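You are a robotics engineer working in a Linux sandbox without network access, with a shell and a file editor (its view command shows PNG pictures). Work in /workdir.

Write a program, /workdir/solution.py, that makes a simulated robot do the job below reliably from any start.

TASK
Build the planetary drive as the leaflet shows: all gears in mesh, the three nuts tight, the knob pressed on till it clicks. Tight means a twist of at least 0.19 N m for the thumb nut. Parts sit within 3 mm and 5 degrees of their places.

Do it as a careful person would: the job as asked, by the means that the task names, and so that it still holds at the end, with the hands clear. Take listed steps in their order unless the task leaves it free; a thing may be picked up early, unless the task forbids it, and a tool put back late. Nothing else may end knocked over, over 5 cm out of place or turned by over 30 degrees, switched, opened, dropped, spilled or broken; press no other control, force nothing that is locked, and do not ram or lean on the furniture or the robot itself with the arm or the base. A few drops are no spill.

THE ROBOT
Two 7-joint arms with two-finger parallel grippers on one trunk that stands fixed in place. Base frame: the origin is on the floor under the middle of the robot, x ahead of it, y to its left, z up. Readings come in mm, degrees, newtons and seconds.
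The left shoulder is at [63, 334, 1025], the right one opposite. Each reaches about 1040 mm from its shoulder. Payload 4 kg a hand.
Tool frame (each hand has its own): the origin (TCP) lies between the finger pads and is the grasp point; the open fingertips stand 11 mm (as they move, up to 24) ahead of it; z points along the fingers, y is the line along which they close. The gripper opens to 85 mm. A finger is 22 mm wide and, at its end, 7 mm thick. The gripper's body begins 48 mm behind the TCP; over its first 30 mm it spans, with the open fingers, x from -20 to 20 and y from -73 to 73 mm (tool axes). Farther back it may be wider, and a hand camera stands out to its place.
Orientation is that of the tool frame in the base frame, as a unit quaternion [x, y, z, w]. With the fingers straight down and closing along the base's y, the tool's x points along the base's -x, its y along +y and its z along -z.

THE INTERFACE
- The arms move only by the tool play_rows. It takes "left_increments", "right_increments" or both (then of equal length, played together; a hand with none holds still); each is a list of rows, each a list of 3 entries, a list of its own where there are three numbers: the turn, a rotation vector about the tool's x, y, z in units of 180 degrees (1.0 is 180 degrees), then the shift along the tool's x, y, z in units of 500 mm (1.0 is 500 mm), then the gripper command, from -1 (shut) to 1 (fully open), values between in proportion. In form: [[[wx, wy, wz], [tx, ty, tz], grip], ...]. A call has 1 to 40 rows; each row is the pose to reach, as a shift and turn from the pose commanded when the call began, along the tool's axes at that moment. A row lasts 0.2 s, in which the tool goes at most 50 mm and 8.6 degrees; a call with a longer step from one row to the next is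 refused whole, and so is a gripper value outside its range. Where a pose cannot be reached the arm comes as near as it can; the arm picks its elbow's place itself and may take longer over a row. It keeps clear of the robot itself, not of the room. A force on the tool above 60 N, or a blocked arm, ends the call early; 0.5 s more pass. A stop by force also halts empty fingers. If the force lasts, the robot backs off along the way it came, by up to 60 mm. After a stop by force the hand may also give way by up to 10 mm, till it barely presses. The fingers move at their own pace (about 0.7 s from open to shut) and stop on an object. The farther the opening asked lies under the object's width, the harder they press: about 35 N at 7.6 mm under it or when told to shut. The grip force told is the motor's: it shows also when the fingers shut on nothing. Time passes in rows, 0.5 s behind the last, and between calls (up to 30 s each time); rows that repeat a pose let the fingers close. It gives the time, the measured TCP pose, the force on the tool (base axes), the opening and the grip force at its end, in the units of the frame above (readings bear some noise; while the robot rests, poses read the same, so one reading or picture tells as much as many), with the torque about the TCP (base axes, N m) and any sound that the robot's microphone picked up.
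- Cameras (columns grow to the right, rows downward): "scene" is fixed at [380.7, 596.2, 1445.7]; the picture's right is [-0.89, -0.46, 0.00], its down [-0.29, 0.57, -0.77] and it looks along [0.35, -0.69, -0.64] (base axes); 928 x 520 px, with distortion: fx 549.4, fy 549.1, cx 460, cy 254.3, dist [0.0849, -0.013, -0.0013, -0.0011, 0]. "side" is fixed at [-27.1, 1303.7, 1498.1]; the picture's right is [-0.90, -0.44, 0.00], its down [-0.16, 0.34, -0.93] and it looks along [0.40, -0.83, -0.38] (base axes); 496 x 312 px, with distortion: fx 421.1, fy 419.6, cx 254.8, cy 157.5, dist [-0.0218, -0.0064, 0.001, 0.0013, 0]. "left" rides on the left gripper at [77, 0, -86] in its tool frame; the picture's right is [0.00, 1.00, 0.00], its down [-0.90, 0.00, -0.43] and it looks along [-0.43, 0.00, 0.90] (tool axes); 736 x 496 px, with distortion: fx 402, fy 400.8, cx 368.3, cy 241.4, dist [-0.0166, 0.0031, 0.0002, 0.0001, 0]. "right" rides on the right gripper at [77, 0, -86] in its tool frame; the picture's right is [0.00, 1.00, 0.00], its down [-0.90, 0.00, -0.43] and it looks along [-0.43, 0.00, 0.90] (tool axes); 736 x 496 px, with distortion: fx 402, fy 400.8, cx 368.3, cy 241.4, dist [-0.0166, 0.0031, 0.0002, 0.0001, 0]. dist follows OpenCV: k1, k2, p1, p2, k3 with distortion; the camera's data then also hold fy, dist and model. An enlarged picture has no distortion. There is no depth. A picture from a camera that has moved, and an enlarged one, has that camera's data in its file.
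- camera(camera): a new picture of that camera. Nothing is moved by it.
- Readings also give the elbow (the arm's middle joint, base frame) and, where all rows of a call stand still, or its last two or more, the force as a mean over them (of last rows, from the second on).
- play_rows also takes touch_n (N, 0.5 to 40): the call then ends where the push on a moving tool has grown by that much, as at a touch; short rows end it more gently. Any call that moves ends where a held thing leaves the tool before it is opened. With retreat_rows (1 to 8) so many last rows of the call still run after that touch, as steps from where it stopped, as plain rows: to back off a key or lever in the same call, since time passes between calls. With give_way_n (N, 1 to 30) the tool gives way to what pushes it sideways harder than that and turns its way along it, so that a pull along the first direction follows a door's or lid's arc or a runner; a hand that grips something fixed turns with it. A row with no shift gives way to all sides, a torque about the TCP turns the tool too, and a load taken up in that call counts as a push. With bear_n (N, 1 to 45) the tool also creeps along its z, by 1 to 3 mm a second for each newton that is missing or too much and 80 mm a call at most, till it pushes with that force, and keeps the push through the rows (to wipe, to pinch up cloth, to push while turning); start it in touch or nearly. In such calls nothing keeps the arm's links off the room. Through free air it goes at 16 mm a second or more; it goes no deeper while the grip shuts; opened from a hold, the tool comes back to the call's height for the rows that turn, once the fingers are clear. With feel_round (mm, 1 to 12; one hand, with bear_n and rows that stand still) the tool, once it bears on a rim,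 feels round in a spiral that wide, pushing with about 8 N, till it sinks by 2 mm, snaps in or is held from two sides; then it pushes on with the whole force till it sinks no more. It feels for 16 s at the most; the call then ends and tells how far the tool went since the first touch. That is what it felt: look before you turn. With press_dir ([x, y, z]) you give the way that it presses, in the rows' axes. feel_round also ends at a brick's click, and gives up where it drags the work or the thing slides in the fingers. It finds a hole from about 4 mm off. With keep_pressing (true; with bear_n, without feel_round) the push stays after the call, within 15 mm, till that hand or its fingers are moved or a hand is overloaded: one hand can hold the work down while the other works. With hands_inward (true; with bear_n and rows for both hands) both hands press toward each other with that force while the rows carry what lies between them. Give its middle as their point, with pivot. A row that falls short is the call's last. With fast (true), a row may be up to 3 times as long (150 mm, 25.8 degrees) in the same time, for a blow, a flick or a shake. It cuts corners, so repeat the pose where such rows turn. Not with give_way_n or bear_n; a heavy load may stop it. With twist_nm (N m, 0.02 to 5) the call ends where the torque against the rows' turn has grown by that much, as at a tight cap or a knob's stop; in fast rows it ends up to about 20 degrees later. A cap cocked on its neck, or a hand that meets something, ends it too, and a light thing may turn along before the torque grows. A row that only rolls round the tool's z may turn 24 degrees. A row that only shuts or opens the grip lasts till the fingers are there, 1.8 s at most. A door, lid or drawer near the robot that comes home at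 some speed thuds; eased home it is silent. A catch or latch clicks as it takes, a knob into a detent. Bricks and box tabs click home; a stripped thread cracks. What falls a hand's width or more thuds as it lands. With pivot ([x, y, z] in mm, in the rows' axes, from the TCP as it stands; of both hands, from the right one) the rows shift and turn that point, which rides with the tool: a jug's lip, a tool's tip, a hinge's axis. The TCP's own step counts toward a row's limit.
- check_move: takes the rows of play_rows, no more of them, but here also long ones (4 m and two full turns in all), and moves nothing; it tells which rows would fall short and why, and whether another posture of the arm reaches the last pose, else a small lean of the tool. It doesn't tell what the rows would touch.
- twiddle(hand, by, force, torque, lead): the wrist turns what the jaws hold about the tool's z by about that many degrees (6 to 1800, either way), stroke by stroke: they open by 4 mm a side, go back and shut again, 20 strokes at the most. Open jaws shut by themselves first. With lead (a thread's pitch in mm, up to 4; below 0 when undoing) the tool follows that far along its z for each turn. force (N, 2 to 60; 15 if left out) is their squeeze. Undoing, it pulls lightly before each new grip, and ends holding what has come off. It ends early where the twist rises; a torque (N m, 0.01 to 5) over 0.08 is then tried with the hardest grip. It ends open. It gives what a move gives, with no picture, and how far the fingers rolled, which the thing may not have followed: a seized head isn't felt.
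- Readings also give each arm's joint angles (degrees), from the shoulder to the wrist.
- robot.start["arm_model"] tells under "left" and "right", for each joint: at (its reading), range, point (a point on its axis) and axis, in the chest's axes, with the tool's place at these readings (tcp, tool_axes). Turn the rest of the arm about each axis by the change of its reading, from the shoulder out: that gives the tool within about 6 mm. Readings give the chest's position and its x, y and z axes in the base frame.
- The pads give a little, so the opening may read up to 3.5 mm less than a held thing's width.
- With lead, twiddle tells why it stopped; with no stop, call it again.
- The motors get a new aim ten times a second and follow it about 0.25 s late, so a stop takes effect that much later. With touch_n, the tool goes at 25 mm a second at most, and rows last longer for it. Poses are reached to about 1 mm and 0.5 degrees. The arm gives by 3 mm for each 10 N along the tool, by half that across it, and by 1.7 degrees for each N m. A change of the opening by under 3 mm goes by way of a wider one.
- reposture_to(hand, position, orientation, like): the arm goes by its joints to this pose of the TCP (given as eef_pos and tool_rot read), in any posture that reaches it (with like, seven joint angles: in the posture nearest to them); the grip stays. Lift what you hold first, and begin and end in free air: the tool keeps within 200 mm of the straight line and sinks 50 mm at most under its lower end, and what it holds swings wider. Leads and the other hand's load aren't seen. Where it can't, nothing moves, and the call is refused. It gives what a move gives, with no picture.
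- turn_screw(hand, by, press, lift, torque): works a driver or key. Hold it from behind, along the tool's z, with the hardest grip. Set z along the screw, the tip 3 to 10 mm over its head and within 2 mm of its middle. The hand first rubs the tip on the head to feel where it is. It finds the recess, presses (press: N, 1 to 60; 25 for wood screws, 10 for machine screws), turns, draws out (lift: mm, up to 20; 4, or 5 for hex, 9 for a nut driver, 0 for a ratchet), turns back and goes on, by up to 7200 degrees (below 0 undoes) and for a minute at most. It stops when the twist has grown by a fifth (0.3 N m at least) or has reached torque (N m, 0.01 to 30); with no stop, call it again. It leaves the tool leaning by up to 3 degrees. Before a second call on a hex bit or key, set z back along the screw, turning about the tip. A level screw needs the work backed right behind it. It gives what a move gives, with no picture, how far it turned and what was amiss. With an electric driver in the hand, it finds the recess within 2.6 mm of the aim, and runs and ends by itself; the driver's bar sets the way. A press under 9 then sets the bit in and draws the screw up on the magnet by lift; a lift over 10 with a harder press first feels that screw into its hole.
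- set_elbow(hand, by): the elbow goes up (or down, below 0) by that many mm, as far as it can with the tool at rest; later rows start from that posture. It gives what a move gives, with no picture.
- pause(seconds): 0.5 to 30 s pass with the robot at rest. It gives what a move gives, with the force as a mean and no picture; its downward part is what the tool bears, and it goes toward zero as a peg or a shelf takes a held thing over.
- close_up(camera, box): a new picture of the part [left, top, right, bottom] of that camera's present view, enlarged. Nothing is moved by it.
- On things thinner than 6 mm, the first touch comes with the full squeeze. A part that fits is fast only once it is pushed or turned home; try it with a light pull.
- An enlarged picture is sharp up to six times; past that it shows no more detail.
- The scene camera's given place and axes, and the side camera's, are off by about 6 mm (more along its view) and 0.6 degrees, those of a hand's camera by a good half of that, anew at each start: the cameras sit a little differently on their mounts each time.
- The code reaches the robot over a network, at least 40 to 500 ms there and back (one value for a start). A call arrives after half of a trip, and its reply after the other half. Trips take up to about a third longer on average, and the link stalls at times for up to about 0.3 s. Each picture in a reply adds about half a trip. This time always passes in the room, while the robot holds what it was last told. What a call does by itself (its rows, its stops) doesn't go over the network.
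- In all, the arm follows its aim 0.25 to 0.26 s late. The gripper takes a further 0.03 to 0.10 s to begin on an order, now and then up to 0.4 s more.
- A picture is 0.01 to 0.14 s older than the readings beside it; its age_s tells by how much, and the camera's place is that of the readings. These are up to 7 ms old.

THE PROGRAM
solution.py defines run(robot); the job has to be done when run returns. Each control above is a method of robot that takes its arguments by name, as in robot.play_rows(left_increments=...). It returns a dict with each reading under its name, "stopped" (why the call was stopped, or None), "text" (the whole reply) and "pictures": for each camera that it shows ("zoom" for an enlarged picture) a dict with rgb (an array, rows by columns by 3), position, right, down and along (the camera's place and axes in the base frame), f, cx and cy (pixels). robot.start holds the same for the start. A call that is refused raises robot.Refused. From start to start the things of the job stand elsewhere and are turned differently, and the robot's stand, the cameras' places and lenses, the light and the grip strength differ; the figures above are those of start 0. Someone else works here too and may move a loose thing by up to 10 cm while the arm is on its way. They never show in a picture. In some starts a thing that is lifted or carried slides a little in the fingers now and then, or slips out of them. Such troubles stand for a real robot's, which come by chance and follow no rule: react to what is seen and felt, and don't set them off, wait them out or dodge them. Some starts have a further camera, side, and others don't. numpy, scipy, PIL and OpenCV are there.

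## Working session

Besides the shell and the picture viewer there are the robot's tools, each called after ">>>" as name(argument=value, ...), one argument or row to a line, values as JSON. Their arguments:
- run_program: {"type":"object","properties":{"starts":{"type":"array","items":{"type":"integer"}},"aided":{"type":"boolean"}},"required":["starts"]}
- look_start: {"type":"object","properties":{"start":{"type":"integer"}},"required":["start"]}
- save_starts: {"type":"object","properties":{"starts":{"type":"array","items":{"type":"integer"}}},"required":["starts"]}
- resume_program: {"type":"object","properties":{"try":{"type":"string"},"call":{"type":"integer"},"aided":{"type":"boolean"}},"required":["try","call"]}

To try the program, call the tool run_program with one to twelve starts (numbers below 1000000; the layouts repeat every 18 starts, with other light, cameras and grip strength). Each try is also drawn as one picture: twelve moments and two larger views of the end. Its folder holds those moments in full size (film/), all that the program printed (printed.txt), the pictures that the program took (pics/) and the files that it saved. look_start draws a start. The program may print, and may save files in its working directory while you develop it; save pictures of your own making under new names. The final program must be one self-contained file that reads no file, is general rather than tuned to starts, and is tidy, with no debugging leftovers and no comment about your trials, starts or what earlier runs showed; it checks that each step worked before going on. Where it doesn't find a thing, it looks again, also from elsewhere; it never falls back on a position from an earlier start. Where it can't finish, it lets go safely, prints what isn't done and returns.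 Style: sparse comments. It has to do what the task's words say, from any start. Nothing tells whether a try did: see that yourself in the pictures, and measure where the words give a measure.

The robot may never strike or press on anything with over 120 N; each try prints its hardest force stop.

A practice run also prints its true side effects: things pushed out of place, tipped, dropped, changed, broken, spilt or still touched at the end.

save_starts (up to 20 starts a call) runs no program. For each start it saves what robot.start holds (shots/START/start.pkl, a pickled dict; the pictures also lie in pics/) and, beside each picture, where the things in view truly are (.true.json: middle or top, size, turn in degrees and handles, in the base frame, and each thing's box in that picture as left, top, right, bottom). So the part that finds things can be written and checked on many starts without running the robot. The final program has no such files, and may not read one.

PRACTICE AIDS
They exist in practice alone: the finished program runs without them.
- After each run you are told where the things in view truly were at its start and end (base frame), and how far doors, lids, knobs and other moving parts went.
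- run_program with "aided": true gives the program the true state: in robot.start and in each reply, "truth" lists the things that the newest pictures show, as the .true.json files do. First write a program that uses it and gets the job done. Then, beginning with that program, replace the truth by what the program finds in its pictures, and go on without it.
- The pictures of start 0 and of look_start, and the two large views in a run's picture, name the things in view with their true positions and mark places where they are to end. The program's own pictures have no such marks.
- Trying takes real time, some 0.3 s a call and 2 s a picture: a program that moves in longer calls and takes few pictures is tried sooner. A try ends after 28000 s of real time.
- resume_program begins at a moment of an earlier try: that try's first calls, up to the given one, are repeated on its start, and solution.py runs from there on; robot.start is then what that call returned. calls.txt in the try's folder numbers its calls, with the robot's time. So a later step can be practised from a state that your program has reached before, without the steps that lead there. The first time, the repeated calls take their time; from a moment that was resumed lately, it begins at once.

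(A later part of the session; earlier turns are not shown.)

>>> run_program(
  starts=[18,19,20,22,23,24,25,26,27,28,29,30],
)

```text
start 18: the program ran to its end; ended at 1658 s after 788 calls; force stops 0; side effects: none; picture: runs/023_start18/film.png
truly, at the start (base frame, mm): drive base middle [721.0, -102.0, 783.0], turned -83.0 degrees; brass bush middle [656.0, -514.0, 746.0], turned -176.0 degrees; planet gear middle [600.0, 239.0, 755.0], turned 155.0 degrees; brass bush middle [566.0, -261.0, 748.0], turned 59.0 degrees; planet gear middle [578.0, -40.0, 747.0], turned -94.0 degrees; brass bush middle [535.0, -207.0, 748.0], turned -119.0 degrees; planet gear middle [880.0, 164.0, 747.0], turned 167.0 degrees; sun gear middle [528.0, -470.0, 762.0], turned -45.0 degrees; ring gear middle [723.0, 95.0, 755.0], turned -86.0 degrees; gear cover middle [759.0, -443.0, 756.0], turned -73.0 degrees; thumb nut middle [696.0, -319.0, 755.0], turned -129.0 degrees; thumb nut middle [566.0, -149.0, 747.0], turned -112.0 degrees; thumb nut middle [561.0, -304.0, 747.0], turned -90.0 degrees; hand knob middle [583.0, 144.0, 758.0], turned 143.0 degrees; sun gear board middle [706.0, -369.0, 744.0], turned -90.0 degrees; ring gear board middle [692.0, 140.0, 744.0], turned -86.0 degrees
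truly, at the end (base frame, mm): drive base middle [720.0, -102.0, 783.0], turned -83.0 degrees; brass bush middle [696.0, -70.0, 806.0], turned -89.0 degrees; planet gear middle [703.0, -140.0, 805.0], turned -134.0 degrees; brass bush middle [760.0, -98.0, 806.0], turned 64.0 degrees; planet gear middle [697.0, -70.0, 805.0], turned -84.0 degrees; brass bush middle [704.0, -140.0, 806.0], turned -113.0 degrees; planet gear middle [760.0, -99.0, 805.0], turned 154.0 degrees; sun gear middle [720.0, -103.0, 820.0], turned -31.0 degrees; ring gear middle [720.0, -103.0, 805.0], turned -57.0 degrees; gear cover middle [720.0, -102.0, 823.0], turned -83.0 degrees; thumb nut middle [704.0, -140.0, 826.0], turned -55.0 degrees; thumb nut middle [696.0, -70.0, 826.0], turned 173.0 degrees; thumb nut middle [760.0, -97.0, 826.0], turned -119.0 degrees; hand knob middle [720.0, -103.0, 842.0], turned 86.0 degrees; sun gear board middle [706.0, -369.0, 744.0], turned -90.0 degrees; rack jaw middle [670.0, 540.0, 817.0], turned 90.0 degrees
Setback: the brass bush is no longer where it was.
Setback: the right arm was stopped: stopped in row 4 (right hand): the held thing left the tool; the commanded pose is now the measured one.
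Setback: the thumb nut is not tight.
Setback: the hand knob is no longer where it was.
The planetary drive is built.

start 19: the program ran to its end; ended at 1284 s after 628 calls; force stops 0; side effects: none; picture: runs/023_start19/film.png
truly, at the start (base frame, mm): drive base middle [732.0, -110.0, 783.0], turned -90.0 degrees; brass bush middle [622.0, -336.0, 756.0], turned -23.0 degrees; planet gear middle [881.0, 183.0, 747.0], turned -8.0 degrees; brass bush middle [573.0, -512.0, 748.0], turned -25.0 degrees; planet gear middle [584.0, 111.0, 753.0], turned 0.0 degrees; brass bush middle [768.0, -299.0, 756.0], turned 135.0 degrees; planet gear middle [614.0, 207.0, 755.0], turned -157.0 degrees; sun gear middle [572.0, -90.0, 762.0], turned -147.0 degrees; ring gear middle [744.0, 63.0, 755.0], turned 176.0 degrees; gear cover middle [793.0, -435.0, 756.0], turned 93.0 degrees; thumb nut middle [557.0, -258.0, 747.0], turned 167.0 degrees; thumb nut middle [565.0, -192.0, 747.0], turned -114.0 degrees; thumb nut middle [655.0, -218.0, 751.0], turned 16.0 degrees; hand knob middle [573.0, 54.0, 750.0], turned -174.0 degrees; ring gear board middle [707.0, 135.0, 744.0], turned -90.0 degrees; new pinion middle [677.0, 360.0, 754.0], turned -90.0 degrees
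truly, at the end (base frame, mm): drive base middle [732.0, -110.0, 783.0], turned -90.0 degrees; brass bush middle [712.0, -75.0, 806.0], turned 37.0 degrees; planet gear middle [773.0, -110.0, 805.0], turned -25.0 degrees; brass bush middle [711.0, -145.0, 806.0], turned 2.0 degrees; planet gear middle [712.0, -145.0, 805.0], turned 0.0 degrees; brass bush middle [772.0, -110.0, 806.0], turned -159.0 degrees; planet gear middle [712.0, -75.0, 805.0], turned 144.0 degrees; sun gear middle [732.0, -111.0, 820.0], turned -150.0 degrees; ring gear middle [732.0, -110.0, 805.0], turned -176.0 degrees; gear cover middle [732.0, -111.0, 823.0], turned 150.0 degrees; thumb nut middle [773.0, -110.0, 826.0], turned 140.0 degrees; thumb nut middle [712.0, -75.0, 826.0], turned -28.0 degrees; thumb nut middle [712.0, -145.0, 832.0], turned -32.0 degrees; hand knob middle [573.0, 54.0, 750.0], turned -174.0 degrees; sun gear board middle [707.0, -355.0, 744.0], turned -90.0 degrees; new pinion middle [677.0, 360.0, 754.0], turned -90.0 degrees
Setback: the sun gear is no longer where it was.
Setback: no sun gear lies where one seemed to.
Setback: the thumb nut doesn't sit right.
Setback: the thumb nut doesn't come away.
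Setback: the thumb nut doesn't come away.
Setback: the thumb nut doesn't come away.
Setback: the thumb nut doesn't come away.
Stopped: too many setbacks.
Not done: thumb nut, hand knob.

start 20: the program ran to its end; ended at 1256 s after 541 calls; force stops 0; side effects: none; picture: runs/023_start20/film.png
truly, at the start (base frame, mm): drive base middle [736.0, -73.0, 783.0], turned -94.0 degrees; brass bush middle [612.0, -47.0, 748.0], turned -34.0 degrees; planet gear middle [892.0, 279.0, 747.0], turned -166.0 degrees; brass bush middle [569.0, -130.0, 748.0], turned 167.0 degrees; planet gear middle [743.0, 295.0, 755.0], turned -112.0 degrees; brass bush middle [553.0, -241.0, 748.0], turned -53.0 degrees; planet gear middle [572.0, 270.0, 753.0], turned 52.0 degrees; sun gear middle [597.0, 12.0, 762.0], turned -37.0 degrees; ring gear middle [719.0, 147.0, 755.0], turned -91.0 degrees; gear cover middle [730.0, -391.0, 756.0], turned -177.0 degrees; thumb nut middle [569.0, -338.0, 747.0], turned 77.0 degrees; thumb nut middle [634.0, -221.0, 755.0], turned -102.0 degrees; thumb nut middle [683.0, -256.0, 755.0], turned -7.0 degrees; hand knob middle [563.0, 116.0, 753.0], turned -73.0 degrees; sun gear board middle [707.0, -305.0, 744.0], turned -90.0 degrees; ring gear board middle [692.0, 195.0, 744.0], turned -91.0 degrees
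truly, at the end (base frame, mm): drive base middle [736.0, -73.0, 783.0], turned -93.0 degrees; brass bush middle [776.0, -75.0, 806.0], turned -107.0 degrees; planet gear middle [718.0, -37.0, 805.0], turned 164.0 degrees; brass bush middle [718.0, -37.0, 806.0], turned 165.0 degrees; planet gear middle [714.0, -107.0, 805.0], turned -73.0 degrees; brass bush middle [713.0, -107.0, 806.0], turned -56.0 degrees; planet gear middle [776.0, -75.0, 805.0], turned 140.0 degrees; sun gear middle [735.0, -73.0, 820.0], turned 56.0 degrees; ring gear middle [737.0, -73.0, 805.0], turned -33.0 degrees; gear cover middle [735.0, -72.0, 823.0], turned -93.0 degrees; thumb nut middle [776.0, -75.0, 826.0], turned -119.0 degrees; thumb nut middle [634.0, -221.0, 755.0], turned -102.0 degrees; thumb nut middle [718.0, -37.0, 832.0], turned -10.0 degrees; hand knob middle [563.0, 116.0, 753.0], turned -73.0 degrees; knurled nut middle [636.0, 600.0, 830.0], turned -90.0 degrees; sun gear board middle [707.0, -305.0, 744.0], turned -90.0 degrees
Setback: the fingers missed the planet gear.
Setback: no planet gear lies where one seemed to.
Setback: the thumb nut doesn't sit right.
Setback: the thumb nut doesn't come away.
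Setback: the thumb nut doesn't come away.
Setback: the thumb nut doesn't come away.
Setback: the thumb nut doesn't come away.
Stopped: too many setbacks.
Not done: thumb nut, thumb nut, hand knob.

start 22: the program ran to its end; ended at 1407 s after 622 calls; force stops 0; side effects: none; picture: runs/023_start22/film.png
truly, at the start (base frame, mm): drive base middle [561.0, 552.0, 783.0], turned -43.0 degrees; brass bush middle [813.0, 221.0, 748.0], turned 88.0 degrees; planet gear middle [147.0, 732.0, 747.0], turned -151.0 degrees; brass bush middle [557.0, 379.0, 756.0], turned -68.0 degrees; planet gear middle [477.0, 942.0, 747.0], turned -91.0 degrees; brass bush middle [501.0, 450.0, 748.0], turned 169.0 degrees; planet gear middle [289.0, 895.0, 747.0], turned 129.0 degrees; sun gear middle [479.0, 392.0, 762.0], turned 20.0 degrees; ring gear middle [369.0, 634.0, 755.0], turned 137.0 degrees; gear cover middle [776.0, 333.0, 756.0], turned -47.0 degrees; thumb nut middle [439.0, 447.0, 747.0], turned -90.0 degrees; thumb nut middle [859.0, 441.0, 747.0], turned 25.0 degrees; thumb nut middle [704.0, 146.0, 747.0], turned 162.0 degrees; hand knob middle [284.0, 719.0, 758.0], turned 122.0 degrees; door middle [334.0, -334.0, 999.0], turned to 0.0 degrees (shut 0.0, open 100.0); ring gear board middle [369.0, 701.0, 744.0], turned -45.0 degrees
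truly, at the end (base frame, mm): drive base middle [562.0, 552.0, 783.0], turned -44.0 degrees; brass bush middle [523.0, 562.0, 806.0], turned 83.0 degrees; planet gear middle [573.0, 513.0, 805.0], turned -176.0 degrees; brass bush middle [590.0, 581.0, 806.0], turned -59.0 degrees; planet gear middle [590.0, 581.0, 805.0], turned -102.0 degrees; brass bush middle [573.0, 513.0, 806.0], turned 172.0 degrees; planet gear middle [523.0, 562.0, 805.0], turned 112.0 degrees; sun gear middle [562.0, 552.0, 820.0], turned 24.0 degrees; ring gear middle [562.0, 553.0, 805.0], turned 108.0 degrees; gear cover middle [563.0, 551.0, 823.0], turned -43.0 degrees; thumb nut middle [573.0, 513.0, 826.0], turned -32.0 degrees; thumb nut middle [590.0, 581.0, 826.0], turned 20.0 degrees; thumb nut middle [523.0, 562.0, 826.0], turned -165.0 degrees; hand knob middle [562.0, 552.0, 842.0], turned 126.0 degrees; door middle [334.0, -334.0, 999.0], turned to 0.0 degrees (shut 0.0, open 100.0); new pinion middle [189.0, 839.0, 754.0], turned -45.0 degrees
truly, parts that move: door turns from 0 (shut) to 100 (open) degrees: 0 at the start, 0 to 0 on the way, 0 at the end
The planetary drive is built.

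start 23: the program ran to its end; ended at 1365 s after 641 calls; force stops 0; side effects: none; picture: runs/023_start23/film.png
truly, at the start (base frame, mm): drive base middle [731.0, -94.0, 783.0], turned -89.0 degrees; brass bush middle [602.0, -108.0, 748.0], turned 54.0 degrees; planet gear middle [856.0, 256.0, 747.0], turned -52.0 degrees; brass bush middle [569.0, -315.0, 748.0], turned 92.0 degrees; planet gear middle [673.0, 249.0, 755.0], turned -90.0 degrees; brass bush middle [537.0, -373.0, 748.0], turned -18.0 degrees; planet gear middle [560.0, 257.0, 755.0], turned -148.0 degrees; sun gear middle [586.0, -204.0, 762.0], turned -21.0 degrees; ring gear middle [701.0, 104.0, 755.0], turned -90.0 degrees; gear cover middle [742.0, -410.0, 756.0], turned -90.0 degrees; thumb nut middle [590.0, -275.0, 750.0], turned 134.0 degrees; thumb nut middle [889.0, -376.0, 747.0], turned 6.0 degrees; thumb nut middle [674.0, -297.0, 755.0], turned 118.0 degrees; hand knob middle [615.0, -41.0, 750.0], turned 110.0 degrees; sun gear board middle [707.0, -355.0, 744.0], turned -90.0 degrees; ring gear board middle [673.0, 151.0, 744.0], turned -90.0 degrees
truly, at the end (base frame, mm): drive base middle [731.0, -94.0, 783.0], turned -89.0 degrees; brass bush middle [771.0, -93.0, 806.0], turned 54.0 degrees; planet gear middle [771.0, -94.0, 805.0], turned -95.0 degrees; brass bush middle [711.0, -130.0, 806.0], turned 142.0 degrees; planet gear middle [712.0, -130.0, 805.0], turned -69.0 degrees; brass bush middle [710.0, -60.0, 806.0], turned 1.0 degrees; planet gear middle [710.0, -60.0, 805.0], turned -73.0 degrees; sun gear middle [731.0, -94.0, 820.0], turned -28.0 degrees; ring gear middle [732.0, -94.0, 805.0], turned -46.0 degrees; gear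 cover middle [731.0, -94.0, 823.0], turned -88.0 degrees; thumb nut middle [711.0, -130.0, 832.0], turned -24.0 degrees; hand knob middle [615.0, -41.0, 750.0], turned 110.0 degrees; knurled nut middle [636.0, 550.0, 830.0], turned -90.0 degrees; sun gear board middle [707.0, -355.0, 744.0], turned -90.0 degrees; rack jaw middle [670.0, 540.0, 817.0], turned 90.0 degrees; shaft bracket middle [677.0, 550.0, 823.0], turned -90.0 degrees
Setback: the thumb nut doesn't sit right.
Setback: the thumb nut doesn't come away.
Setback: the thumb nut doesn't come away.
Setback: the thumb nut doesn't come away.
Setback: the thumb nut doesn't come away.
Stopped: too many setbacks.
Not done: thumb nut, hand knob.

start 24: the program ran to its end; ended at 1599 s after 769 calls; force stops 0; side effects: none; picture: runs/023_start24/film.png
truly, at the start (base frame, mm): drive base middle [701.0, -66.0, 783.0], turned -82.0 degrees; brass bush middle [908.0, -323.0, 748.0], turned -88.0 degrees; planet gear middle [562.0, 187.0, 747.0], turned 177.0 degrees; brass bush middle [678.0, -461.0, 748.0], turned -164.0 degrees; planet gear middle [798.0, 342.0, 752.0], turned 109.0 degrees; brass bush middle [575.0, 20.0, 748.0], turned 167.0 degrees; planet gear middle [571.0, 266.0, 747.0], turned -80.0 degrees; sun gear middle [566.0, -82.0, 762.0], turned -96.0 degrees; ring gear middle [744.0, 150.0, 755.0], turned -91.0 degrees; gear cover middle [742.0, -360.0, 756.0], turned -90.0 degrees; thumb nut middle [623.0, -205.0, 755.0], turned 114.0 degrees; thumb nut middle [855.0, -357.0, 747.0], turned 13.0 degrees; thumb nut middle [546.0, -419.0, 747.0], turned 21.0 degrees; hand knob middle [555.0, 92.0, 750.0], turned 106.0 degrees; sun gear board middle [707.0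, -305.0, 744.0], turned -90.0 degrees; ring gear board middle [716.0, 198.0, 744.0], turned -91.0 degrees
truly, at the end (base frame, mm): drive base middle [700.0, -66.0, 783.0], turned -82.0 degrees; brass bush middle [685.0, -103.0, 806.0], turned -92.0 degrees; planet gear middle [676.0, -33.0, 805.0], turned 157.0 degrees; brass bush middle [740.0, -60.0, 806.0], turned -99.0 degrees; planet gear middle [686.0, -103.0, 805.0], turned -2.0 degrees; brass bush middle [676.0, -33.0, 806.0], turned 156.0 degrees; planet gear middle [740.0, -61.0, 805.0], turned 36.0 degrees; sun gear middle [700.0, -65.0, 820.0], turned -93.0 degrees; ring gear middle [699.0, -65.0, 805.0], turned -66.0 degrees; gear cover middle [700.0, -66.0, 823.0], turned -82.0 degrees; thumb nut middle [685.0, -103.0, 832.0], turned -72.0 degrees; thumb nut middle [740.0, -60.0, 826.0], turned 53.0 degrees; thumb nut middle [675.0, -34.0, 826.0], turned -108.0 degrees; hand knob middle [555.0, 92.0, 750.0], turned 106.0 degrees; knurled nut middle [636.0, 600.0, 830.0], turned -90.0 degrees; sun gear board middle [707.0, -305.0, 744.0], turned -90.0 degrees
Setback: the fingers missed the brass bush.
Setback: no brass bush lies where one seemed to.
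Setback: the planet gear doesn't sit right.
Setback: the ring gear doesn't sit right.
Setback: the ring gear doesn't sit right.
Setback: the ring gear doesn't sit right.
Setback: the ring gear doesn't sit right.
Setback: the thumb nut doesn't sit right.
Setback: the thumb nut doesn't come away.
Setback: the thumb nut doesn't come away.
Setback: the thumb nut doesn't come away.
Setback: the thumb nut doesn't come away.
Stopped: too many setbacks.
Not done: thumb nut, hand knob.

start 25: the program ran to its end; ended at 1500 s after 703 calls; force stops 0; side effects: none; picture: runs/023_start25/film.png
truly, at the start (base frame, mm): drive base middle [730.0, -57.0, 783.0], turned -95.0 degrees; brass bush middle [560.0, 43.0, 748.0], turned 165.0 degrees; planet gear middle [984.0, 227.0, 747.0], turned 37.0 degrees; brass bush middle [554.0, -205.0, 748.0], turned -104.0 degrees; planet gear middle [695.0, 310.0, 755.0], turned 176.0 degrees; brass bush middle [627.0, -361.0, 756.0], turned -19.0 degrees; planet gear middle [559.0, 162.0, 747.0], turned -28.0 degrees; sun gear middle [599.0, -85.0, 762.0], turned -59.0 degrees; ring gear middle [735.0, 138.0, 755.0], turned -90.0 degrees; gear cover middle [788.0, -378.0, 756.0], turned -86.0 degrees; thumb nut middle [537.0, -113.0, 747.0], turned -167.0 degrees; thumb nut middle [585.0, -464.0, 747.0], turned -8.0 degrees; thumb nut middle [568.0, -287.0, 747.0], turned 114.0 degrees; hand knob middle [602.0, 241.0, 758.0], turned -97.0 degrees; ring gear board middle [707.0, 185.0, 744.0], turned -90.0 degrees; sun gear board middle [707.0, -305.0, 744.0], turned -90.0 degrees
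truly, at the end (base frame, mm): drive base middle [730.0, -57.0, 783.0], turned -96.0 degrees; brass bush middle [706.0, -91.0, 806.0], turned -174.0 degrees; planet gear middle [770.0, -62.0, 805.0], turned -6.0 degrees; brass bush middle [713.0, -21.0, 806.0], turned -77.0 degrees; planet gear middle [707.0, -90.0, 805.0], turned -174.0 degrees; brass bush middle [770.0, -62.0, 806.0], turned 1.0 degrees; planet gear middle [713.0, -22.0, 805.0], turned -77.0 degrees; sun gear middle [730.0, -58.0, 820.0], turned -65.0 degrees; ring gear middle [730.0, -59.0, 805.0], turned -70.0 degrees; gear cover middle [730.0, -58.0, 823.0], turned -95.0 degrees; thumb nut middle [713.0, -21.0, 826.0], turned 178.0 degrees; thumb nut middle [706.0, -90.0, 826.0], turned 78.0 degrees; thumb nut middle [770.0, -61.0, 826.0], turned -149.0 degrees; hand knob middle [730.0, -58.0, 842.0], turned -86.0 degrees; sun gear board middle [707.0, -305.0, 744.0], turned -90.0 degrees; rack jaw middle [670.0, 590.0, 817.0], turned 90.0 degrees
Setback: the planet gear can't be brought to its place as it is held.
The planetary drive is built.

start 26: the program ran to its end; ended at 1096 s after 544 calls; force stops 0; side effects: none; picture: runs/023_start26/film.png
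truly, at the start (base frame, mm): drive base middle [733.0, -110.0, 783.0], turned -90.0 degrees; brass bush middle [616.0, -35.0, 748.0], turned 11.0 degrees; planet gear middle [567.0, 272.0, 754.0], turned -17.0 degrees; brass bush middle [569.0, -99.0, 748.0], turned -47.0 degrees; planet gear middle [564.0, 126.0, 755.0], turned -65.0 degrees; brass bush middle [552.0, -365.0, 748.0], turned -98.0 degrees; planet gear middle [640.0, 236.0, 755.0], turned -123.0 degrees; sun gear middle [556.0, -243.0, 762.0], turned -83.0 degrees; ring gear middle [691.0, 90.0, 755.0], turned -89.0 degrees; gear cover middle [758.0, -380.0, 756.0], turned 179.0 degrees; thumb nut middle [724.0, -500.0, 750.0], turned -103.0 degrees; thumb nut middle [605.0, -178.0, 747.0], turned -57.0 degrees; thumb nut middle [557.0, -307.0, 747.0], turned 46.0 degrees; hand knob middle [616.0, -81.0, 750.0], turned -46.0 degrees; ring gear board middle [663.0, 137.0, 744.0], turned -89.0 degrees; sun gear board middle [716.0, -360.0, 744.0], turned -91.0 degrees
truly, at the end (base frame, mm): drive base middle [733.0, -110.0, 783.0], turned -90.0 degrees; brass bush middle [773.0, -109.0, 806.0], turned -52.0 degrees; planet gear middle [773.0, -109.0, 805.0], turned 27.0 degrees; brass bush middle [712.0, -75.0, 806.0], turned -38.0 degrees; planet gear middle [714.0, -145.0, 805.0], turned -71.0 degrees; brass bush middle [713.0, -145.0, 806.0], turned -116.0 degrees; planet gear middle [713.0, -75.0, 805.0], turned -71.0 degrees; sun gear middle [733.0, -110.0, 820.0], turned -90.0 degrees; ring gear middle [734.0, -109.0, 805.0], turned -37.0 degrees; gear cover middle [733.0, -110.0, 823.0], turned 150.0 degrees; thumb nut middle [712.0, -75.0, 832.0], turned -71.0 degrees; thumb nut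 middle [605.0, -178.0, 747.0], turned -57.0 degrees; thumb nut middle [773.0, -109.0, 826.0], turned 44.0 degrees; hand knob middle [616.0, -81.0, 750.0], turned -46.0 degrees; knurled nut middle [636.0, 550.0, 830.0], turned -90.0 degrees; sun gear board middle [716.0, -360.0, 744.0], turned -91.0 degrees
Setback: the thumb nut doesn't sit right.
Setback: the thumb nut doesn't come away.
Setback: the thumb nut doesn't come away.
Setback: the thumb nut doesn't come away.
Setback: the thumb nut doesn't come away.
Stopped: too many setbacks.
Not done: thumb nut, thumb nut, hand knob.

start 27: the program ran to its end; ended at 319 s after 131 calls; force stops 0; side effects: none; picture: runs/023_start27/film.png
truly, at the start (base frame, mm): drive base middle [660.0, -206.0, 783.0], turned 16.0 degrees; brass bush middle [837.0, -354.0, 746.0], turned -97.0 degrees; planet gear middle [956.0, 71.0, 747.0], turned 65.0 degrees; brass bush middle [562.0, -521.0, 748.0], turned -58.0 degrees; planet gear middle [552.0, 61.0, 747.0], turned 47.0 degrees; brass bush middle [721.0, -605.0, 748.0], turned -20.0 degrees; planet gear middle [581.0, -30.0, 752.0], turned 58.0 degrees; sun gear middle [661.0, -347.0, 770.0], turned -107.0 degrees; ring gear middle [735.0, -12.0, 755.0], turned -90.0 degrees; gear cover middle [742.0, -510.0, 756.0], turned -90.0 degrees; thumb nut middle [618.0, -453.0, 755.0], turned -60.0 degrees; thumb nut middle [548.0, -338.0, 747.0], turned -96.0 degrees; thumb nut middle [733.0, -365.0, 755.0], turned -179.0 degrees; hand knob middle [521.0, -198.0, 750.0], turned -149.0 degrees; ring gear board middle [707.0, 35.0, 744.0], turned -90.0 degrees; sun gear board middle [707.0, -455.0, 744.0], turned -90.0 degrees
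truly, at the end (base frame, mm): drive base middle [660.0, -206.0, 783.0], turned 16.0 degrees; brass bush middle [837.0, -354.0, 746.0], turned -97.0 degrees; planet gear middle [956.0, 71.0, 747.0], turned 65.0 degrees; brass bush middle [562.0, -521.0, 748.0], turned -58.0 degrees; planet gear middle [552.0, 61.0, 747.0], turned 47.0 degrees; brass bush middle [699.0, -216.0, 806.0], turned -30.0 degrees; planet gear middle [581.0, -30.0, 752.0], turned 58.0 degrees; sun gear middle [661.0, -347.0, 770.0], turned -107.0 degrees; ring gear middle [735.0, -12.0, 755.0], turned -90.0 degrees; gear cover middle [742.0, -510.0, 756.0], turned -90.0 degrees; thumb nut middle [618.0, -453.0, 755.0], turned -60.0 degrees; thumb nut middle [548.0, -338.0, 747.0], turned -96.0 degrees; thumb nut middle [733.0, -365.0, 755.0], turned -179.0 degrees; hand knob middle [521.0, -198.0, 750.0], turned -149.0 degrees; knurled nut middle [636.0, 450.0, 830.0], turned -90.0 degrees; shaft bracket middle [677.0, 450.0, 823.0], turned -90.0 degrees
Setback: the fingers have no room at the brass bush.
Setback: the fingers have no room at the brass bush.
Setback: the fingers have no room at the brass bush.
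Setback: the fingers have no room at the brass bush.
Setback: the fingers have no room at the brass bush.
Stopped: too many setbacks.
Not done: brass bush, brass bush, planet gear, planet gear, planet gear, sun gear, ring gear, gear cover, thumb nut, thumb nut, thumb nut, hand knob.

start 28: the program ran to its end; ended at 1574 s after 718 calls; force stops 0; side effects: none; picture: runs/023_start28/film.png
truly, at the start (base frame, mm): drive base middle [595.0, 440.0, 783.0], turned -45.0 degrees; brass bush middle [706.0, 151.0, 756.0], turned 12.0 degrees; planet gear middle [351.0, 641.0, 755.0], turned 41.0 degrees; brass bush middle [526.0, 273.0, 748.0], turned -94.0 degrees; planet gear middle [528.0, 794.0, 747.0], turned 22.0 degrees; brass bush middle [728.0, 309.0, 756.0], turned -14.0 degrees; planet gear middle [480.0, 332.0, 747.0], turned 128.0 degrees; sun gear middle [760.0, 352.0, 770.0], turned -46.0 degrees; ring gear middle [447.0, 556.0, 755.0], turned -48.0 degrees; gear cover middle [870.0, 233.0, 756.0], turned 180.0 degrees; thumb nut middle [768.0, 73.0, 750.0], turned 8.0 degrees; thumb nut middle [662.0, 283.0, 755.0], turned 122.0 degrees; thumb nut middle [674.0, 222.0, 755.0], turned 14.0 degrees; hand knob middle [557.0, 313.0, 750.0], turned -166.0 degrees; ring gear board middle [395.0, 572.0, 744.0], turned -48.0 degrees; new pinion middle [224.0, 733.0, 754.0], turned -45.0 degrees
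truly, at the end (base frame, mm): drive base middle [595.0, 440.0, 783.0], turned -45.0 degrees; planet gear middle [606.0, 401.0, 805.0], turned 45.0 degrees; brass bush middle [606.0, 401.0, 806.0], turned 35.0 degrees; planet gear middle [624.0, 469.0, 805.0], turned 22.0 degrees; planet gear middle [557.0, 450.0, 805.0], turned 141.0 degrees; sun gear middle [595.0, 439.0, 820.0], turned -45.0 degrees; ring gear middle [596.0, 440.0, 805.0], turned -10.0 degrees; gear cover middle [595.0, 439.0, 823.0], turned -165.0 degrees; thumb nut middle [556.0, 450.0, 826.0], turned 59.0 degrees; thumb nut middle [606.0, 401.0, 826.0], turned -19.0 degrees; thumb nut middle [624.0, 468.0, 826.0], turned 36.0 degrees; hand knob middle [557.0, 313.0, 750.0], turned -166.0 degrees; knurled nut middle [61.0, 839.0, 830.0], turned -45.0 degrees; new pinion middle [224.0, 733.0, 754.0], turned -45.0 degrees; rack jaw middle [92.0, 855.0, 817.0], turned 135.0 degrees; spares tray middle [224.0, 733.0, 749.0], turned -45.0 degrees
truly, parts that move: door turns from 0 (shut) to 100 (open) degrees: 0 at the start, 0 to 0 on the way, 0 at the end
Setback: the brass bush has slipped out of the fingers.
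Setback: the gear cover has slipped out of the fingers.
Setback: the thumb nut is not tight.
Setback: the thumb nut is no longer where it was.
Setback: the thumb nut is no longer where it was.
Setback: the thumb nut is no longer where it was.
Setback: the thumb nut is no longer where it was.
Stopped: too many setbacks.
Not done: thumb nut, hand knob.

start 29: the program ran to its end; ended at 1411 s after 641 calls; force stops 0; side effects: drive nut0 on the floor; picture: runs/023_start29/film.png
truly, at the start (base frame, mm): drive base middle [686.0, -167.0, 783.0], turned 95.0 degrees; brass bush middle [567.0, -195.0, 748.0], turned 163.0 degrees; planet gear middle [718.0, 196.0, 755.0], turned 133.0 degrees; brass bush middle [883.0, -426.0, 748.0], turned 39.0 degrees; planet gear middle [954.0, 143.0, 747.0], turned 139.0 degrees; brass bush middle [603.0, -341.0, 756.0], turned -65.0 degrees; planet gear middle [555.0, -95.0, 747.0], turned -1.0 degrees; sun gear middle [784.0, -388.0, 770.0], turned 44.0 degrees; ring gear middle [731.0, 33.0, 755.0], turned -89.0 degrees; gear cover middle [743.0, -525.0, 756.0], turned 172.0 degrees; thumb nut middle [535.0, -502.0, 747.0], turned -170.0 degrees; thumb nut middle [605.0, -268.0, 752.0], turned 0.0 degrees; thumb nut middle [708.0, -313.0, 755.0], turned 171.0 degrees; hand knob middle [560.0, 246.0, 750.0], turned -62.0 degrees; ring gear board middle [702.0, 80.0, 744.0], turned -89.0 degrees
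truly, at the end (base frame, mm): drive base middle [686.0, -167.0, 783.0], turned 95.0 degrees; brass bush middle [703.0, -130.0, 806.0], turned 152.0 degrees; planet gear middle [646.0, -171.0, 805.0], turned 172.0 degrees; brass bush middle [646.0, -171.0, 806.0], turned 44.0 degrees; planet gear middle [710.0, -201.0, 805.0], turned 125.0 degrees; brass bush middle [709.0, -201.0, 806.0], turned -60.0 degrees; planet gear middle [704.0, -131.0, 805.0], turned -1.0 degrees; sun gear middle [686.0, -167.0, 820.0], turned 54.0 degrees; ring gear middle [688.0, -168.0, 805.0], turned -73.0 degrees; gear cover middle [686.0, -167.0, 823.0], turned -146.0 degrees; thumb nut middle [788.0, -470.0, 7.0], turned -148.0 degrees; thumb nut middle [703.0, -131.0, 826.0], turned -128.0 degrees; thumb nut middle [709.0, -201.0, 826.0], turned -155.0 degrees; hand knob middle [560.0, 246.0, 750.0], turned -62.0 degrees; knurled nut middle [636.0, 500.0, 830.0], turned -90.0 degrees; shaft bracket middle [677.0, 500.0, 823.0], turned -90.0 degrees
Setback: the thumb nut has slipped out of the fingers.
Setback: the drive base is not in sight.
Setback: no thumb nut lies where one seemed to.
Setback: no thumb nut lies where one seemed to.
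Setback: the right arm finds no way to a viewpoint.
Setback: no thumb nut lies where one seemed to.
Stopped: too many setbacks.
Not done: thumb nut, hand knob.

start 30: the program ran to its end; ended at 1579 s after 672 calls; force stops 0; side effects: none; picture: runs/023_start30/film.png
truly, at the start (base frame, mm): drive base middle [710.0, -54.0, 783.0], turned -89.0 degrees; brass bush middle [569.0, 4.0, 748.0], turned 121.0 degrees; planet gear middle [832.0, 256.0, 754.0], turned 86.0 degrees; brass bush middle [569.0, -51.0, 748.0], turned 9.0 degrees; planet gear middle [586.0, 178.0, 752.0], turned 94.0 degrees; brass bush middle [576.0, 122.0, 748.0], turned 135.0 degrees; planet gear middle [591.0, 283.0, 752.0], turned 178.0 degrees; sun gear middle [604.0, -284.0, 770.0], turned 74.0 degrees; ring gear middle [744.0, 137.0, 755.0], turned -90.0 degrees; gear cover middle [732.0, -338.0, 756.0], turned -91.0 degrees; thumb nut middle [705.0, -213.0, 755.0], turned -157.0 degrees; thumb nut middle [545.0, -117.0, 747.0], turned -172.0 degrees; thumb nut middle [557.0, -175.0, 747.0], turned -55.0 degrees; hand knob middle [593.0, -88.0, 750.0], turned 173.0 degrees; sun gear board middle [698.0, -282.0, 744.0], turned -91.0 degrees; ring gear board middle [716.0, 185.0, 744.0], turned -90.0 degrees
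truly, at the end (base frame, mm): drive base middle [710.0, -54.0, 783.0], turned -89.0 degrees; brass bush middle [690.0, -20.0, 806.0], turned 77.0 degrees; planet gear middle [692.0, -89.0, 805.0], turned 51.0 degrees; brass bush middle [751.0, -53.0, 806.0], turned -46.0 degrees; planet gear middle [689.0, -20.0, 805.0], turned 75.0 degrees; brass bush middle [691.0, -89.0, 806.0], turned 149.0 degrees; planet gear middle [750.0, -52.0, 805.0], turned 149.0 degrees; sun gear middle [710.0, -54.0, 820.0], turned 150.0 degrees; ring gear middle [711.0, -53.0, 805.0], turned -62.0 degrees; gear cover middle [710.0, -55.0, 823.0], turned -89.0 degrees; thumb nut middle [691.0, -89.0, 826.0], turned 179.0 degrees; thumb nut middle [751.0, -53.0, 826.0], turned 178.0 degrees; thumb nut middle [689.0, -19.0, 826.0], turned -77.0 degrees; hand knob middle [710.0, -54.0, 842.0], turned -172.0 degrees; knurled nut middle [636.0, 600.0, 830.0], turned -90.0 degrees; sun gear board middle [698.0, -282.0, 744.0], turned -91.0 degrees
Setback: the thumb nut doesn't sit right.
Setback: no hand knob lies where one seemed to.
The planetary drive is built.
```

```bash
cd /workdir; cp -r src tmp/src_023; for s in 19 20 23 26 30; do echo "== $s"; grep -B7 -A6 -m1 "thumb nut doesn't sit" runs/023_start$s/trace.txt | grep -v "{'" | cut -c1-130; done
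```

```text
== 19
1146 c552   offer [ 712.77 -154.18  848.25]
1153 c555   inserted True [-10.3    7.88   6.1 ]
1161 c562   inspect right [0.43 0.06 0.45] 10.0 0.85 0.76
1161 c562   locate thumb nut 2 [ 711.95 -145.11  825.67] tilt 0 0.65
1161 c562 !! confirm the thumb nut doesn't sit right
1161 c562 recover
1170 c564 STEP 11 thumb nut
1173 c568   locate thumb nut 2 [ 711.74 -145.34  825.45] tilt 1 0.72
1185 c573   reach right thumb nut lean 16 world 16 cost 0.33 glance 0.82 ()
== 20
1096 c464   load [-0.03 -0.    0.02] [ 0. -0.  0.] [0.73, 0.7] 0.73 25.1
1098 c465   offer [717.09 -36.93 849.87]
1106 c468   inserted True [-0.04  1.01  5.66]
1118 c475   inspect right [ 0.6  -0.69 -0.21] -2.29 0.77 0.62
1118 c475 !! confirm the thumb nut doesn't sit right
1118 c475 recover
1125 c477 STEP 10 thumb nut
1129 c481   locate thumb nut 2 [717.59 -37.24 825.01] tilt 1 0.68
1143 c486   reach right thumb nut lean 24 world 24 cost 0.69 glance 0.82 ()
== 23
1224 c564   load [ 0.05 -0.01 -0.04] [ 0.01  0.33 -0.  ] [0.75, 0.74] 0.75 24.8
1225 c565   offer [ 712.66 -135.93  849.15]
1232 c568   inserted True [-8.02  4.64  6.79]
1241 c575   inspect right [1.05 0.61 0.25] -5.0 0.68 0.79
1241 c575 !! confirm the thumb nut doesn't sit right
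1241 c575 recover
1246 c577 STEP 11 thumb nut
1250 c581   locate thumb nut 2 [ 711.52 -130.11  827.31] tilt 1 0.74
1265 c586   reach right thumb nut lean 16 world 16 cost 0.3 glance 0.82 ()
== 26
948 c465   load [ 0.05  0.02 -0.09] [-0.03 -0.28 -0.09] [0.8, 0.8] 0.8 24.6
950 c466   offer [698.   -84.06 842.76]
957 c469   inserted True [ 4.94 25.2   6.67]
972 c478   inspect right [ 0.94 -0.66  0.59] -2.02 0.8 0.57
972 c478 !! confirm the thumb nut doesn't sit right
972 c478 recover
978 c480 STEP 10 thumb nut
982 c484   locate thumb nut 2 [713.03 -74.41 826.22] tilt 0 0.69
996 c489   reach right thumb nut lean 16 world 16 cost 0.41 glance 0.88 ()
== 30
967 c452   load [ 0.17 -0.02 -0.12] [0.24 0.66 0.07] [0.75, 0.76] 0.76 24.8
968 c453   offer [690.48 -19.04 849.92]
976 c456   inserted True [-0.78 -0.41  6.08]
986 c463   inspect right [ 0.57 -0.95  0.18] -1.48 0.74 0.71
986 c463 !! confirm the thumb nut doesn't sit right
986 c463 recover
992 c465 STEP 10 thumb nut
998 c469   locate thumb nut 2 [689.75 -18.95 825.58] tilt 0 0.67
1008 c473   inspect right [-0.08  0.19 -0.8 ] 0.3 0.82 0.62
1008 c473   seated [-1.2   0.28  6.08] -0.0 0.66
```

```bash
cd /workdir && for s in 18 28; do echo "== $s"; grep -B6 -A12 -m1 "not tight" runs/023_start$s/trace.txt | grep -v "{'" | cut -c1-130; done; echo; for s in 18 19 20 22 23 24 25 26 28 29 30; do echo $s $(grep -m1 twist_nm runs/023_start$s/trace.txt | awk '{print $(NF-1)}') $(grep -E "stroke \w+ 45 |tight \[" runs/023_start$s/trace.txt | awk '{ if ($3=="stroke") printf "%s%s ", substr($4,1,1), $6; else printf "| "}'); done
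```

```text
== 18
1510 c704   stroke False 150 0.16  1.08
1522 c707   stroke True 150 0.16  0.68
1534 c714   stroke True 45 0.3 [0.03] 0.57
1542 c720   inspect right [ 2.32 -1.82  0.  ] 0.0 0.53 0.68
1542 c720 !! tighten the thumb nut is not tight
1542 c720 recover
1547 c722 STEP 11 thumb nut
1554 c727   reach right thumb nut lean 0 world 0 cost 1.8 glance 0.81 (120,)
1558 c730   stroke True 120 0.16  2.22
1568 c737   stroke True 45 0.3 [0.01] 2.17
1576 c743   inspect right [ 0.17 -1.86  0.  ] 0.0 0.54 0.52
1576 c743   tight [ 0.6  -0.17 -2.36]
1576 c743 STEP 12 hand knob
1586 c748   inspect left [-0.15 -0.13  0.  ] 0.0 0.3 0.46
== 28
1512 c679   stroke False 45 0.3 [-0.01] 0.24
1524 c686   stroke False 45 0.27 [-0.03] 0.12
1534 c693   stroke True 45 0.24 [-0.03] 0.1
1542 c699   inspect left [-1.4   0.08  0.17] -10.0 0.78 0.78
1542 c699 !! tighten the thumb nut is not tight
1542 c699 recover
1547 c701 STEP 11 thumb nut
1551 c704 !! reach_for the thumb nut is no longer where it was
1551 c704 recover
1556 c706 STEP 11 thumb nut
1557 c708 !! reach_for the thumb nut is no longer where it was
1557 c708 recover
1562 c710 STEP 11 thumb nut
1563 c712 !! reach_for the thumb nut is no longer where it was
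1563 c712 recover
1567 c714 STEP 11 thumb nut
1569 c716 !! reach_for the thumb nut is no longer where it was

18 20.7 F0.3 F0.3 F0.27 F0.24 T0.22 | F0.3 F0.3 T0.27 | T0.3 T0.3 |
19 30.0 T0.3 | T0.3 |
20 41.1 T0.3 |
22 38.0 T0.3 | T0.3 | T0.3 |
23 23.4 F0.3 F0.3 F0.27 T0.24 | T0.3 |
24 38.7 T0.3 | T0.3 |
25 41.3 T0.3 | T0.3 | T0.3 |
26 24.8 F0.3 F0.3 T0.27 |
28 20.1 F0.3 F0.3 F0.27 T0.24 | F0.3 F0.3 F0.27 F0.24 T0.22 | F0.3 F0.3 F0.27 T0.24
29 25.2 T0.3 | F0.3 T0.3 |
30 30.2 T0.3 | T0.3 | T0.3 |
```

```bash
cd /workdir && grep -A400 "STEP 11" runs/023_start29/trace.txt | cut -c1-200 | head -50
```

```text
1238 c556 STEP 11 thumb nut
1238 c556 survey
1279 c585 spot [('knob', 561, 245, 2.7), (' nut', 691, -153, 2.9), (' nut', 705, -131, 2.9)]
1279 c585 spot base [(' nut', 853, 375, 3.5), (' nut', 861, 313, 3.5)]
1295 c595 !! inspect the drive base is not in sight
1295 c595 recover
1298 c596 STEP 11 thumb nut
1303 c600   locate thumb nut 2 [859.54 389.45 825.15] tilt 108 0.4
1312 c602   locate thumb nut 3 [860.31 389.11 827.54] tilt 109 0.31
1330 c608 spot [(' nut', 843, 297, 3.0)]
1330 c608 !! carry_out no thumb nut lies where one seemed to
1330 c608 recover
1333 c609 STEP 11 thumb nut
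1338 c613   locate thumb nut 2 [867.73 305.   823.28] tilt 104 0.37
1348 c615   locate thumb nut 3 [870.29 319.72 822.39] tilt 76 0.31
1358 c616    elbow left 7 [ -2. -14.   3.] [  1.  49.  37.  24. -45.  91.  37.] [ -1.  50.  27.  21. -37.  91.  35.]
1362 c621 spot [(' nut', 841, 401, 3.1)]
1362 c621 !! carry_out no thumb nut lies where one seemed to
1362 c621 recover
1365 c622 STEP 11 thumb nut
1377 c627 !! inspect the right arm finds no way to a viewpoint
1377 c627 recover
1381 c628 STEP 11 thumb nut
1388 c631    elbow right 9 [-16.  -5.  23.] [  32.   53.   -2.   70.   31.   63. -125.] [  31.   57.   -4.   67.   30.   67. -122.]
1388 c632   locate thumb nut 2 [ 681.86 -155.37  758.39] tilt 72 0.13
1394 c633    elbow right 5 [ 16.   3. -34.] [ 38.  69.  -3.  41.  40.  75. -94.] [  40.   64.   -2.   51.   44.   68. -103.]
1394 c634   locate thumb nut 3 [ 694.41 -158.76  752.07] tilt 51 0.14
1407 c640 spot [('knob', 685, -165, 3.1), (' nut', 689, -173, 2.6)]
1407 c640 !! carry_out no thumb nut lies where one seemed to
1411 c641 END
```

```bash
cd /workdir && grep -B9 -A6 "planet gear doesn't sit" runs/023_start24/trace.txt | cut -c1-130; sed -n '/STEP 7/,/STEP 8/p' runs/023_start24/trace.txt | grep -v -E "load|stayed|STEP|recover|'touch_n': 5" | cut -c1-130
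```

```text
545 c282   inspect left [-0.75 -0.58  1.19] -0.18 0.57 0.57
547 c284   stayed True 0.67
547 c285   load [0.03 0.01 0.02] [ 0.06  0.06 -0.05] [0.75, 0.75] 0.75 49.8
550 c287   load [-0.02  0.01 -0.04] [-0.11 -0.6  -0.09] [0.73, 0.74] 0.74 49.8
551 c288   offer [ 687.1  -105.51  826.21]
552 c289      {'touch_n': 4} STOP [ 686.3 -105.5  842.6] [-0.2  0.7  0.9] 49.8
556 c290      {'touch_n': 4} STOP [ 686.1 -106.   826.2] [ 1.4 -0.8  0.3] 49.8
556 c290   inserted True [-1.18 -0.04  1.31]
566 c297   inspect left [ 0.94  0.74 -1.61] 0.07 0.56 0.56
566 c297 !! confirm the planet gear doesn't sit right
566 c297 recover
572 c299 STEP 5 planet gear
582 c304   inspect right [-0.26 -1.07 -0.76] 0.05 0.74 0.74
586 c308   locate planet gear 2 [ 684.31 -104.1   799.06] tilt 0 0.64
592 c312   inspect right [-0.1   0.18 -0.18] 0.03 0.74 0.74
592 c312   seated [-1.34 -0.52  0.02] 2.95 0.74
642 c344   inspect left [0.26 0.87 1.17] -0.04 0.6 0.6
649 c348   locate ring gear 2 [743.34 151.   750.3 ] tilt 0 0.59
663 c353   reach left ring gear lean 16 world 16 cost 1.21 glance 0.67 ()
677 c363   offer [633.35 -60.68 828.32]
679 c364      {'touch_n': 4} STOP [635.1 -62.2 843.9] [-0.3 -0.2  0.5] 15.2
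680 c365      {'touch_n': 4} STOP [634.9 -62.6 843.9] [-0.5  0.2 -0.3] 15.2
687 c366      {'bear_n': 3}  [633.9 -60.5 830. ] [-0.1  0.7  0.5] 15.2
689 c367      {'touch_n': 7} STOP [634.1 -60.7 828.6] [0.5 0.4 1.7] 15.2
689 c367   inserted True [0.57 0.45 1.6 ]
698 c374   inspect left [-0.39  0.49  0.51] 0.04 0.64 0.65
698 c374 !! confirm the ring gear doesn't sit right
708 c380   locate ring gear 2 [701.16 -63.36 800.84] tilt 0 0.64
718 c384   inspect left [ 0.01 -0.2  -0.48] -0.05 0.61 0.61
718 c384 !! confirm the ring gear doesn't sit right
727 c390   locate ring gear 2 [701.67 -63.54 801.01] tilt 0 0.72
732 c394   inspect left [-0.07 -0.06 -0.22] -0.08 0.58 0.58
732 c394 !! confirm the ring gear doesn't sit right
742 c400   locate ring gear 2 [701.48 -63.45 801.1 ] tilt 0 0.7
747 c404   inspect left [-0.08 -0.11  0.15] 0.04 0.58 0.58
747 c404 !! confirm the ring gear doesn't sit right
756 c410   locate ring gear 2 [701.71 -63.3  801.04] tilt 0 0.73
767 c415   reach left ring gear lean 16 world 16 cost 0.98 glance 0.82 ()
779 c425   inspect left [-0.09 -0.42  1.08] -0.25 0.66 0.66
786 c430   offer [730.66  -4.64 829.45]
788 c431      {'touch_n': 4} STOP [731.   -5.6 843.5] [-0.9 -1.3 -0.8] 15.4
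790 c432      {'touch_n': 4} STOP [730.9  -4.9 843.4] [-0.8 -0.8  1.5] 15.4
797 c433      {'bear_n': 3}  [730.3  -5.9 839.2] [ 0.4 -0.7  1.4] 15.4
799 c434      {'touch_n': 7} STOP [730.9  -4.1 829.1] [-1.4  1.5  1.6] 15.6
799 c434   inserted True [0.06 1.   0.96]
810 c441   inspect left [ 0.08  0.47 -1.13] 0.23 0.57 0.57
810 c441   seated [-0.49  1.36  0.5 ] -1.05 0.65
```

```bash
cd /workdir && grep -B9 -A14 "nut has slipped" runs/023_start29/trace.txt | cut -c1-200; for s in 18 19 20 22 23 24 25 26 27 28 29 30; do grep calib runs/023_start$s/trace.txt | cut -c1-90 | sed "s/^/$s /"; done; grep -B8 -A12 "slipped" runs/023_start28/trace.txt | grep -v "{'"| cut -c1-150;
```

```text
591 c320   inserted True [-0.41  0.47 -0.46]
600 c327   inspect right [0.15 0.11 0.12] -0.08 0.71 0.71
600 c327   seated [-0.24  0.39  0.1 ] 0.12 0.84
600 c327 STEP 9 thumb nut
608 c331   locate thumb nut 2 [ 535.35 -501.49  741.48] tilt 0 0.8
619 c336      {'touch_n': 5}  [ 534.5 -501.8  772.4] [ 0.2 -0.3  0. ] 35.3
619 c336   reach right thumb nut lean 16 world 16 cost 0.53 glance 0.86 ()
624 c338      {'touch_n': 5}  [ 534.5 -501.6  780.4] [-0.5 -1.  -0.2] 23.8
626 c339   * play_rows thud, thud, thud stopped in row 6 (right hand): the held thing left the tool; the commanded pose is now the measured one 
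626 c339 !! gauge_load the thumb nut has slipped out of the fingers
626 c339 recover
638 c348 spot []
638 c348 STEP 9 thumb nut
644 c352   locate thumb nut 2 [ 708.48 -313.67  749.61] tilt 1 0.69
656 c357      {'touch_n': 5}  [ 706.7 -314.1  778.2] [ 0.  -0.2  0.2] 34.8
656 c357   reach right thumb nut lean 16 world 16 cost 0.49 glance 0.88 ()
660 c359      {'touch_n': 5}  [ 707.4 -314.4  788.9] [ 0.2 -0.3 -0.1] 24.5
662 c361   load [-1.78 -0.48  0.74] [-0.33 -0.36 -0.1 ] [0.81, 0.81] 0.81 24.5
666 c363   stayed True 0.94
666 c364   load [ 0.03 -0.04 -0.09] [0.16 0.07 0.05] [0.82, 0.82] 0.82 24.5
668 c366   load [-0.21 -0.01  0.28] [-0.  0.  0.] [0.79, 0.78] 0.79 24.5
670 c367   offer [ 710.96 -201.09  851.19]
672 c368      {'touch_n': 3} STOP [ 709.5 -200.6  857.3] [ 0.1 -0.5  0.4] 24.5
676 c369      {'twist_nm': 0.16}  [ 708.8 -201.2  855.9] [ 6.3  2.6 -4.2] 24.2 [0.07, 0.01, 0.01] 25.2 -106
18 50 c20 calib left 8 [0.28 0.71 5.01] [-0.05 -0.01  4.93]
18 86 c39 calib right 6 [-2.78  0.59  5.98] [-0.02 -0.    4.88]
19 60 c20 calib left 8 [ 2.27  1.83 -0.75] [-0.16  0.13  4.87]
19 101 c41 calib right 6 [-0.55 -2.66 -0.59] [-0.09  0.1   4.76]
20 74 c20 calib left 7 [-1.52  3.67 -3.49] [-0.09  0.07  4.79]
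20 118 c39 calib right 6 [-0.78  0.39  0.43] [-0.1   0.1   4.81]
22 54 c22 calib left 8 [-3.44 -5.14 -3.17] [ 0.05 -0.02  5.01]
23 61 c20 calib left 7 [ 0.57 -1.44  1.59] [-0.03  0.02  5.03]
23 107 c39 calib right 6 [ 1.03 -1.3   5.09] [-0.03  0.04  4.94]
24 52 c20 calib left 7 [-2.8  -1.1   0.91] [-0.04  0.08  4.88]
24 88 c39 calib right 6 [ 1.1  -0.24  1.44] [-0.07  0.05  5.07]
25 40 c18 calib left 7 [2.95 1.54 4.55] [-0.05  0.07  4.83]
25 89 c39 calib right 6 [ 1.44  0.66 -5.88] [-0.03  0.03  4.74]
26 54 c20 calib left 6 [-2.22  2.2  -1.5 ] [-0.04  0.08  4.83]
26 102 c39 calib right 6 [ 1.36 -5.5   7.32] [-0.07  0.08  4.72]
27 43 c18 calib left 7 [ 2.8  -0.16 -0.52] [-0.11  0.09  5.01]
27 100 c39 calib right 6 [ 0.82 -1.46  5.82] [-0.06  0.07  4.92]
28 57 c22 calib left 8 [-0.78 -0.4  -3.12] [ 0.02 -0.01  4.85]
29 37 c16 calib left 6 [-2.74 -2.07  1.59] [-0.1   0.09  4.95]
29 87 c35 calib right 6 [-0.41  5.74 -8.14] [-0.09  0.09  4.94]
30 61 c22 calib left 9 [-0.69  4.93 -3.16] [-0.07  0.08  4.83]
30 100 c41 calib right 6 [ 2.84 -2.97 -1.97] [-0.15  0.15  4.7 ]
189 c96   inspect left [0.8  0.22 0.33] -0.07 0.77 0.77
189 c96   seated [-0.49  0.39  0.24] 0.0 0.76
189 c96 STEP 2 brass bush
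195 c100   locate brass bush 2 [525.99 273.48 741.03] tilt 1 0.86
208 c105   reach left brass bush lean 16 world 16 cost 1.22 glance 0.91 ()
214 c108   * play_rows None stopped in row 6 (left hand): the held thing left the tool; the commanded pose is now the measured one 
214 c108 !! gauge_load the brass bush has slipped out of the fingers
214 c108 recover
224 c116 spot [('bush', 543, 277, 2.6)]
224 c116 STEP 2 brass bush
229 c120   locate brass bush 2 [549.93 278.04 747.17] tilt 91 0.72
234 c122   locate brass bush 3 [550.   277.86 747.31] tilt 91 0.68
234 c122 rearrange
248 c127   reach left brass bush lean 72 world 19 cost 9.33 glance 0.93 ()
253 c131   load [-0.13  0.02 -0.26] [-0. -0. -0.] [0.9, 0.86] 0.9 12.8
265 c136   set down True
--
534 c305   inspect left [ 0.11 -0.22  0.15] 0.0 0.72 0.72
534 c305   seated [-0.38  0.33  0.  ] 0.3 0.79
534 c305 STEP 8 gear cover
540 c309   locate gear cover 2 [870.01 233.37 749.57] tilt 0 0.82
549 c314   reach left gear cover lean 24 world 24 cost 1.13 glance 0.86 ()
555 c317   * play_rows None stopped in row 6 (left hand): the held thing left the tool; the commanded pose is now the measured one 
555 c317 !! gauge_load the gear cover has slipped out of the fingers
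555 c317 recover
566 c325 spot [('over', 869, 231, 2.8)]
566 c325 STEP 8 gear cover
572 c329   locate gear cover 2 [869.88 230.96 749.3 ] tilt 0 0.85
581 c334   reach left gear cover lean 24 world 24 cost 1.13 glance 0.79 ()
587 c338   load [-0.24  0.19 -0.86] [-0.09 -0.78  0.1 ] [0.87, 0.88] 0.88 21.6
594 c342   stayed True 0
594 c343   load [-0.21 -0.06  0.24] [-0.03  0.52  0.08] [0.91, 0.92] 0.92 21.6
596 c345   load [-0.01  0.01  0.02] [-0.    0.08 -0.01] [0.9, 0.9] 0.9 21.6
597 c346   offer [594.05 438.99 848.37]
```

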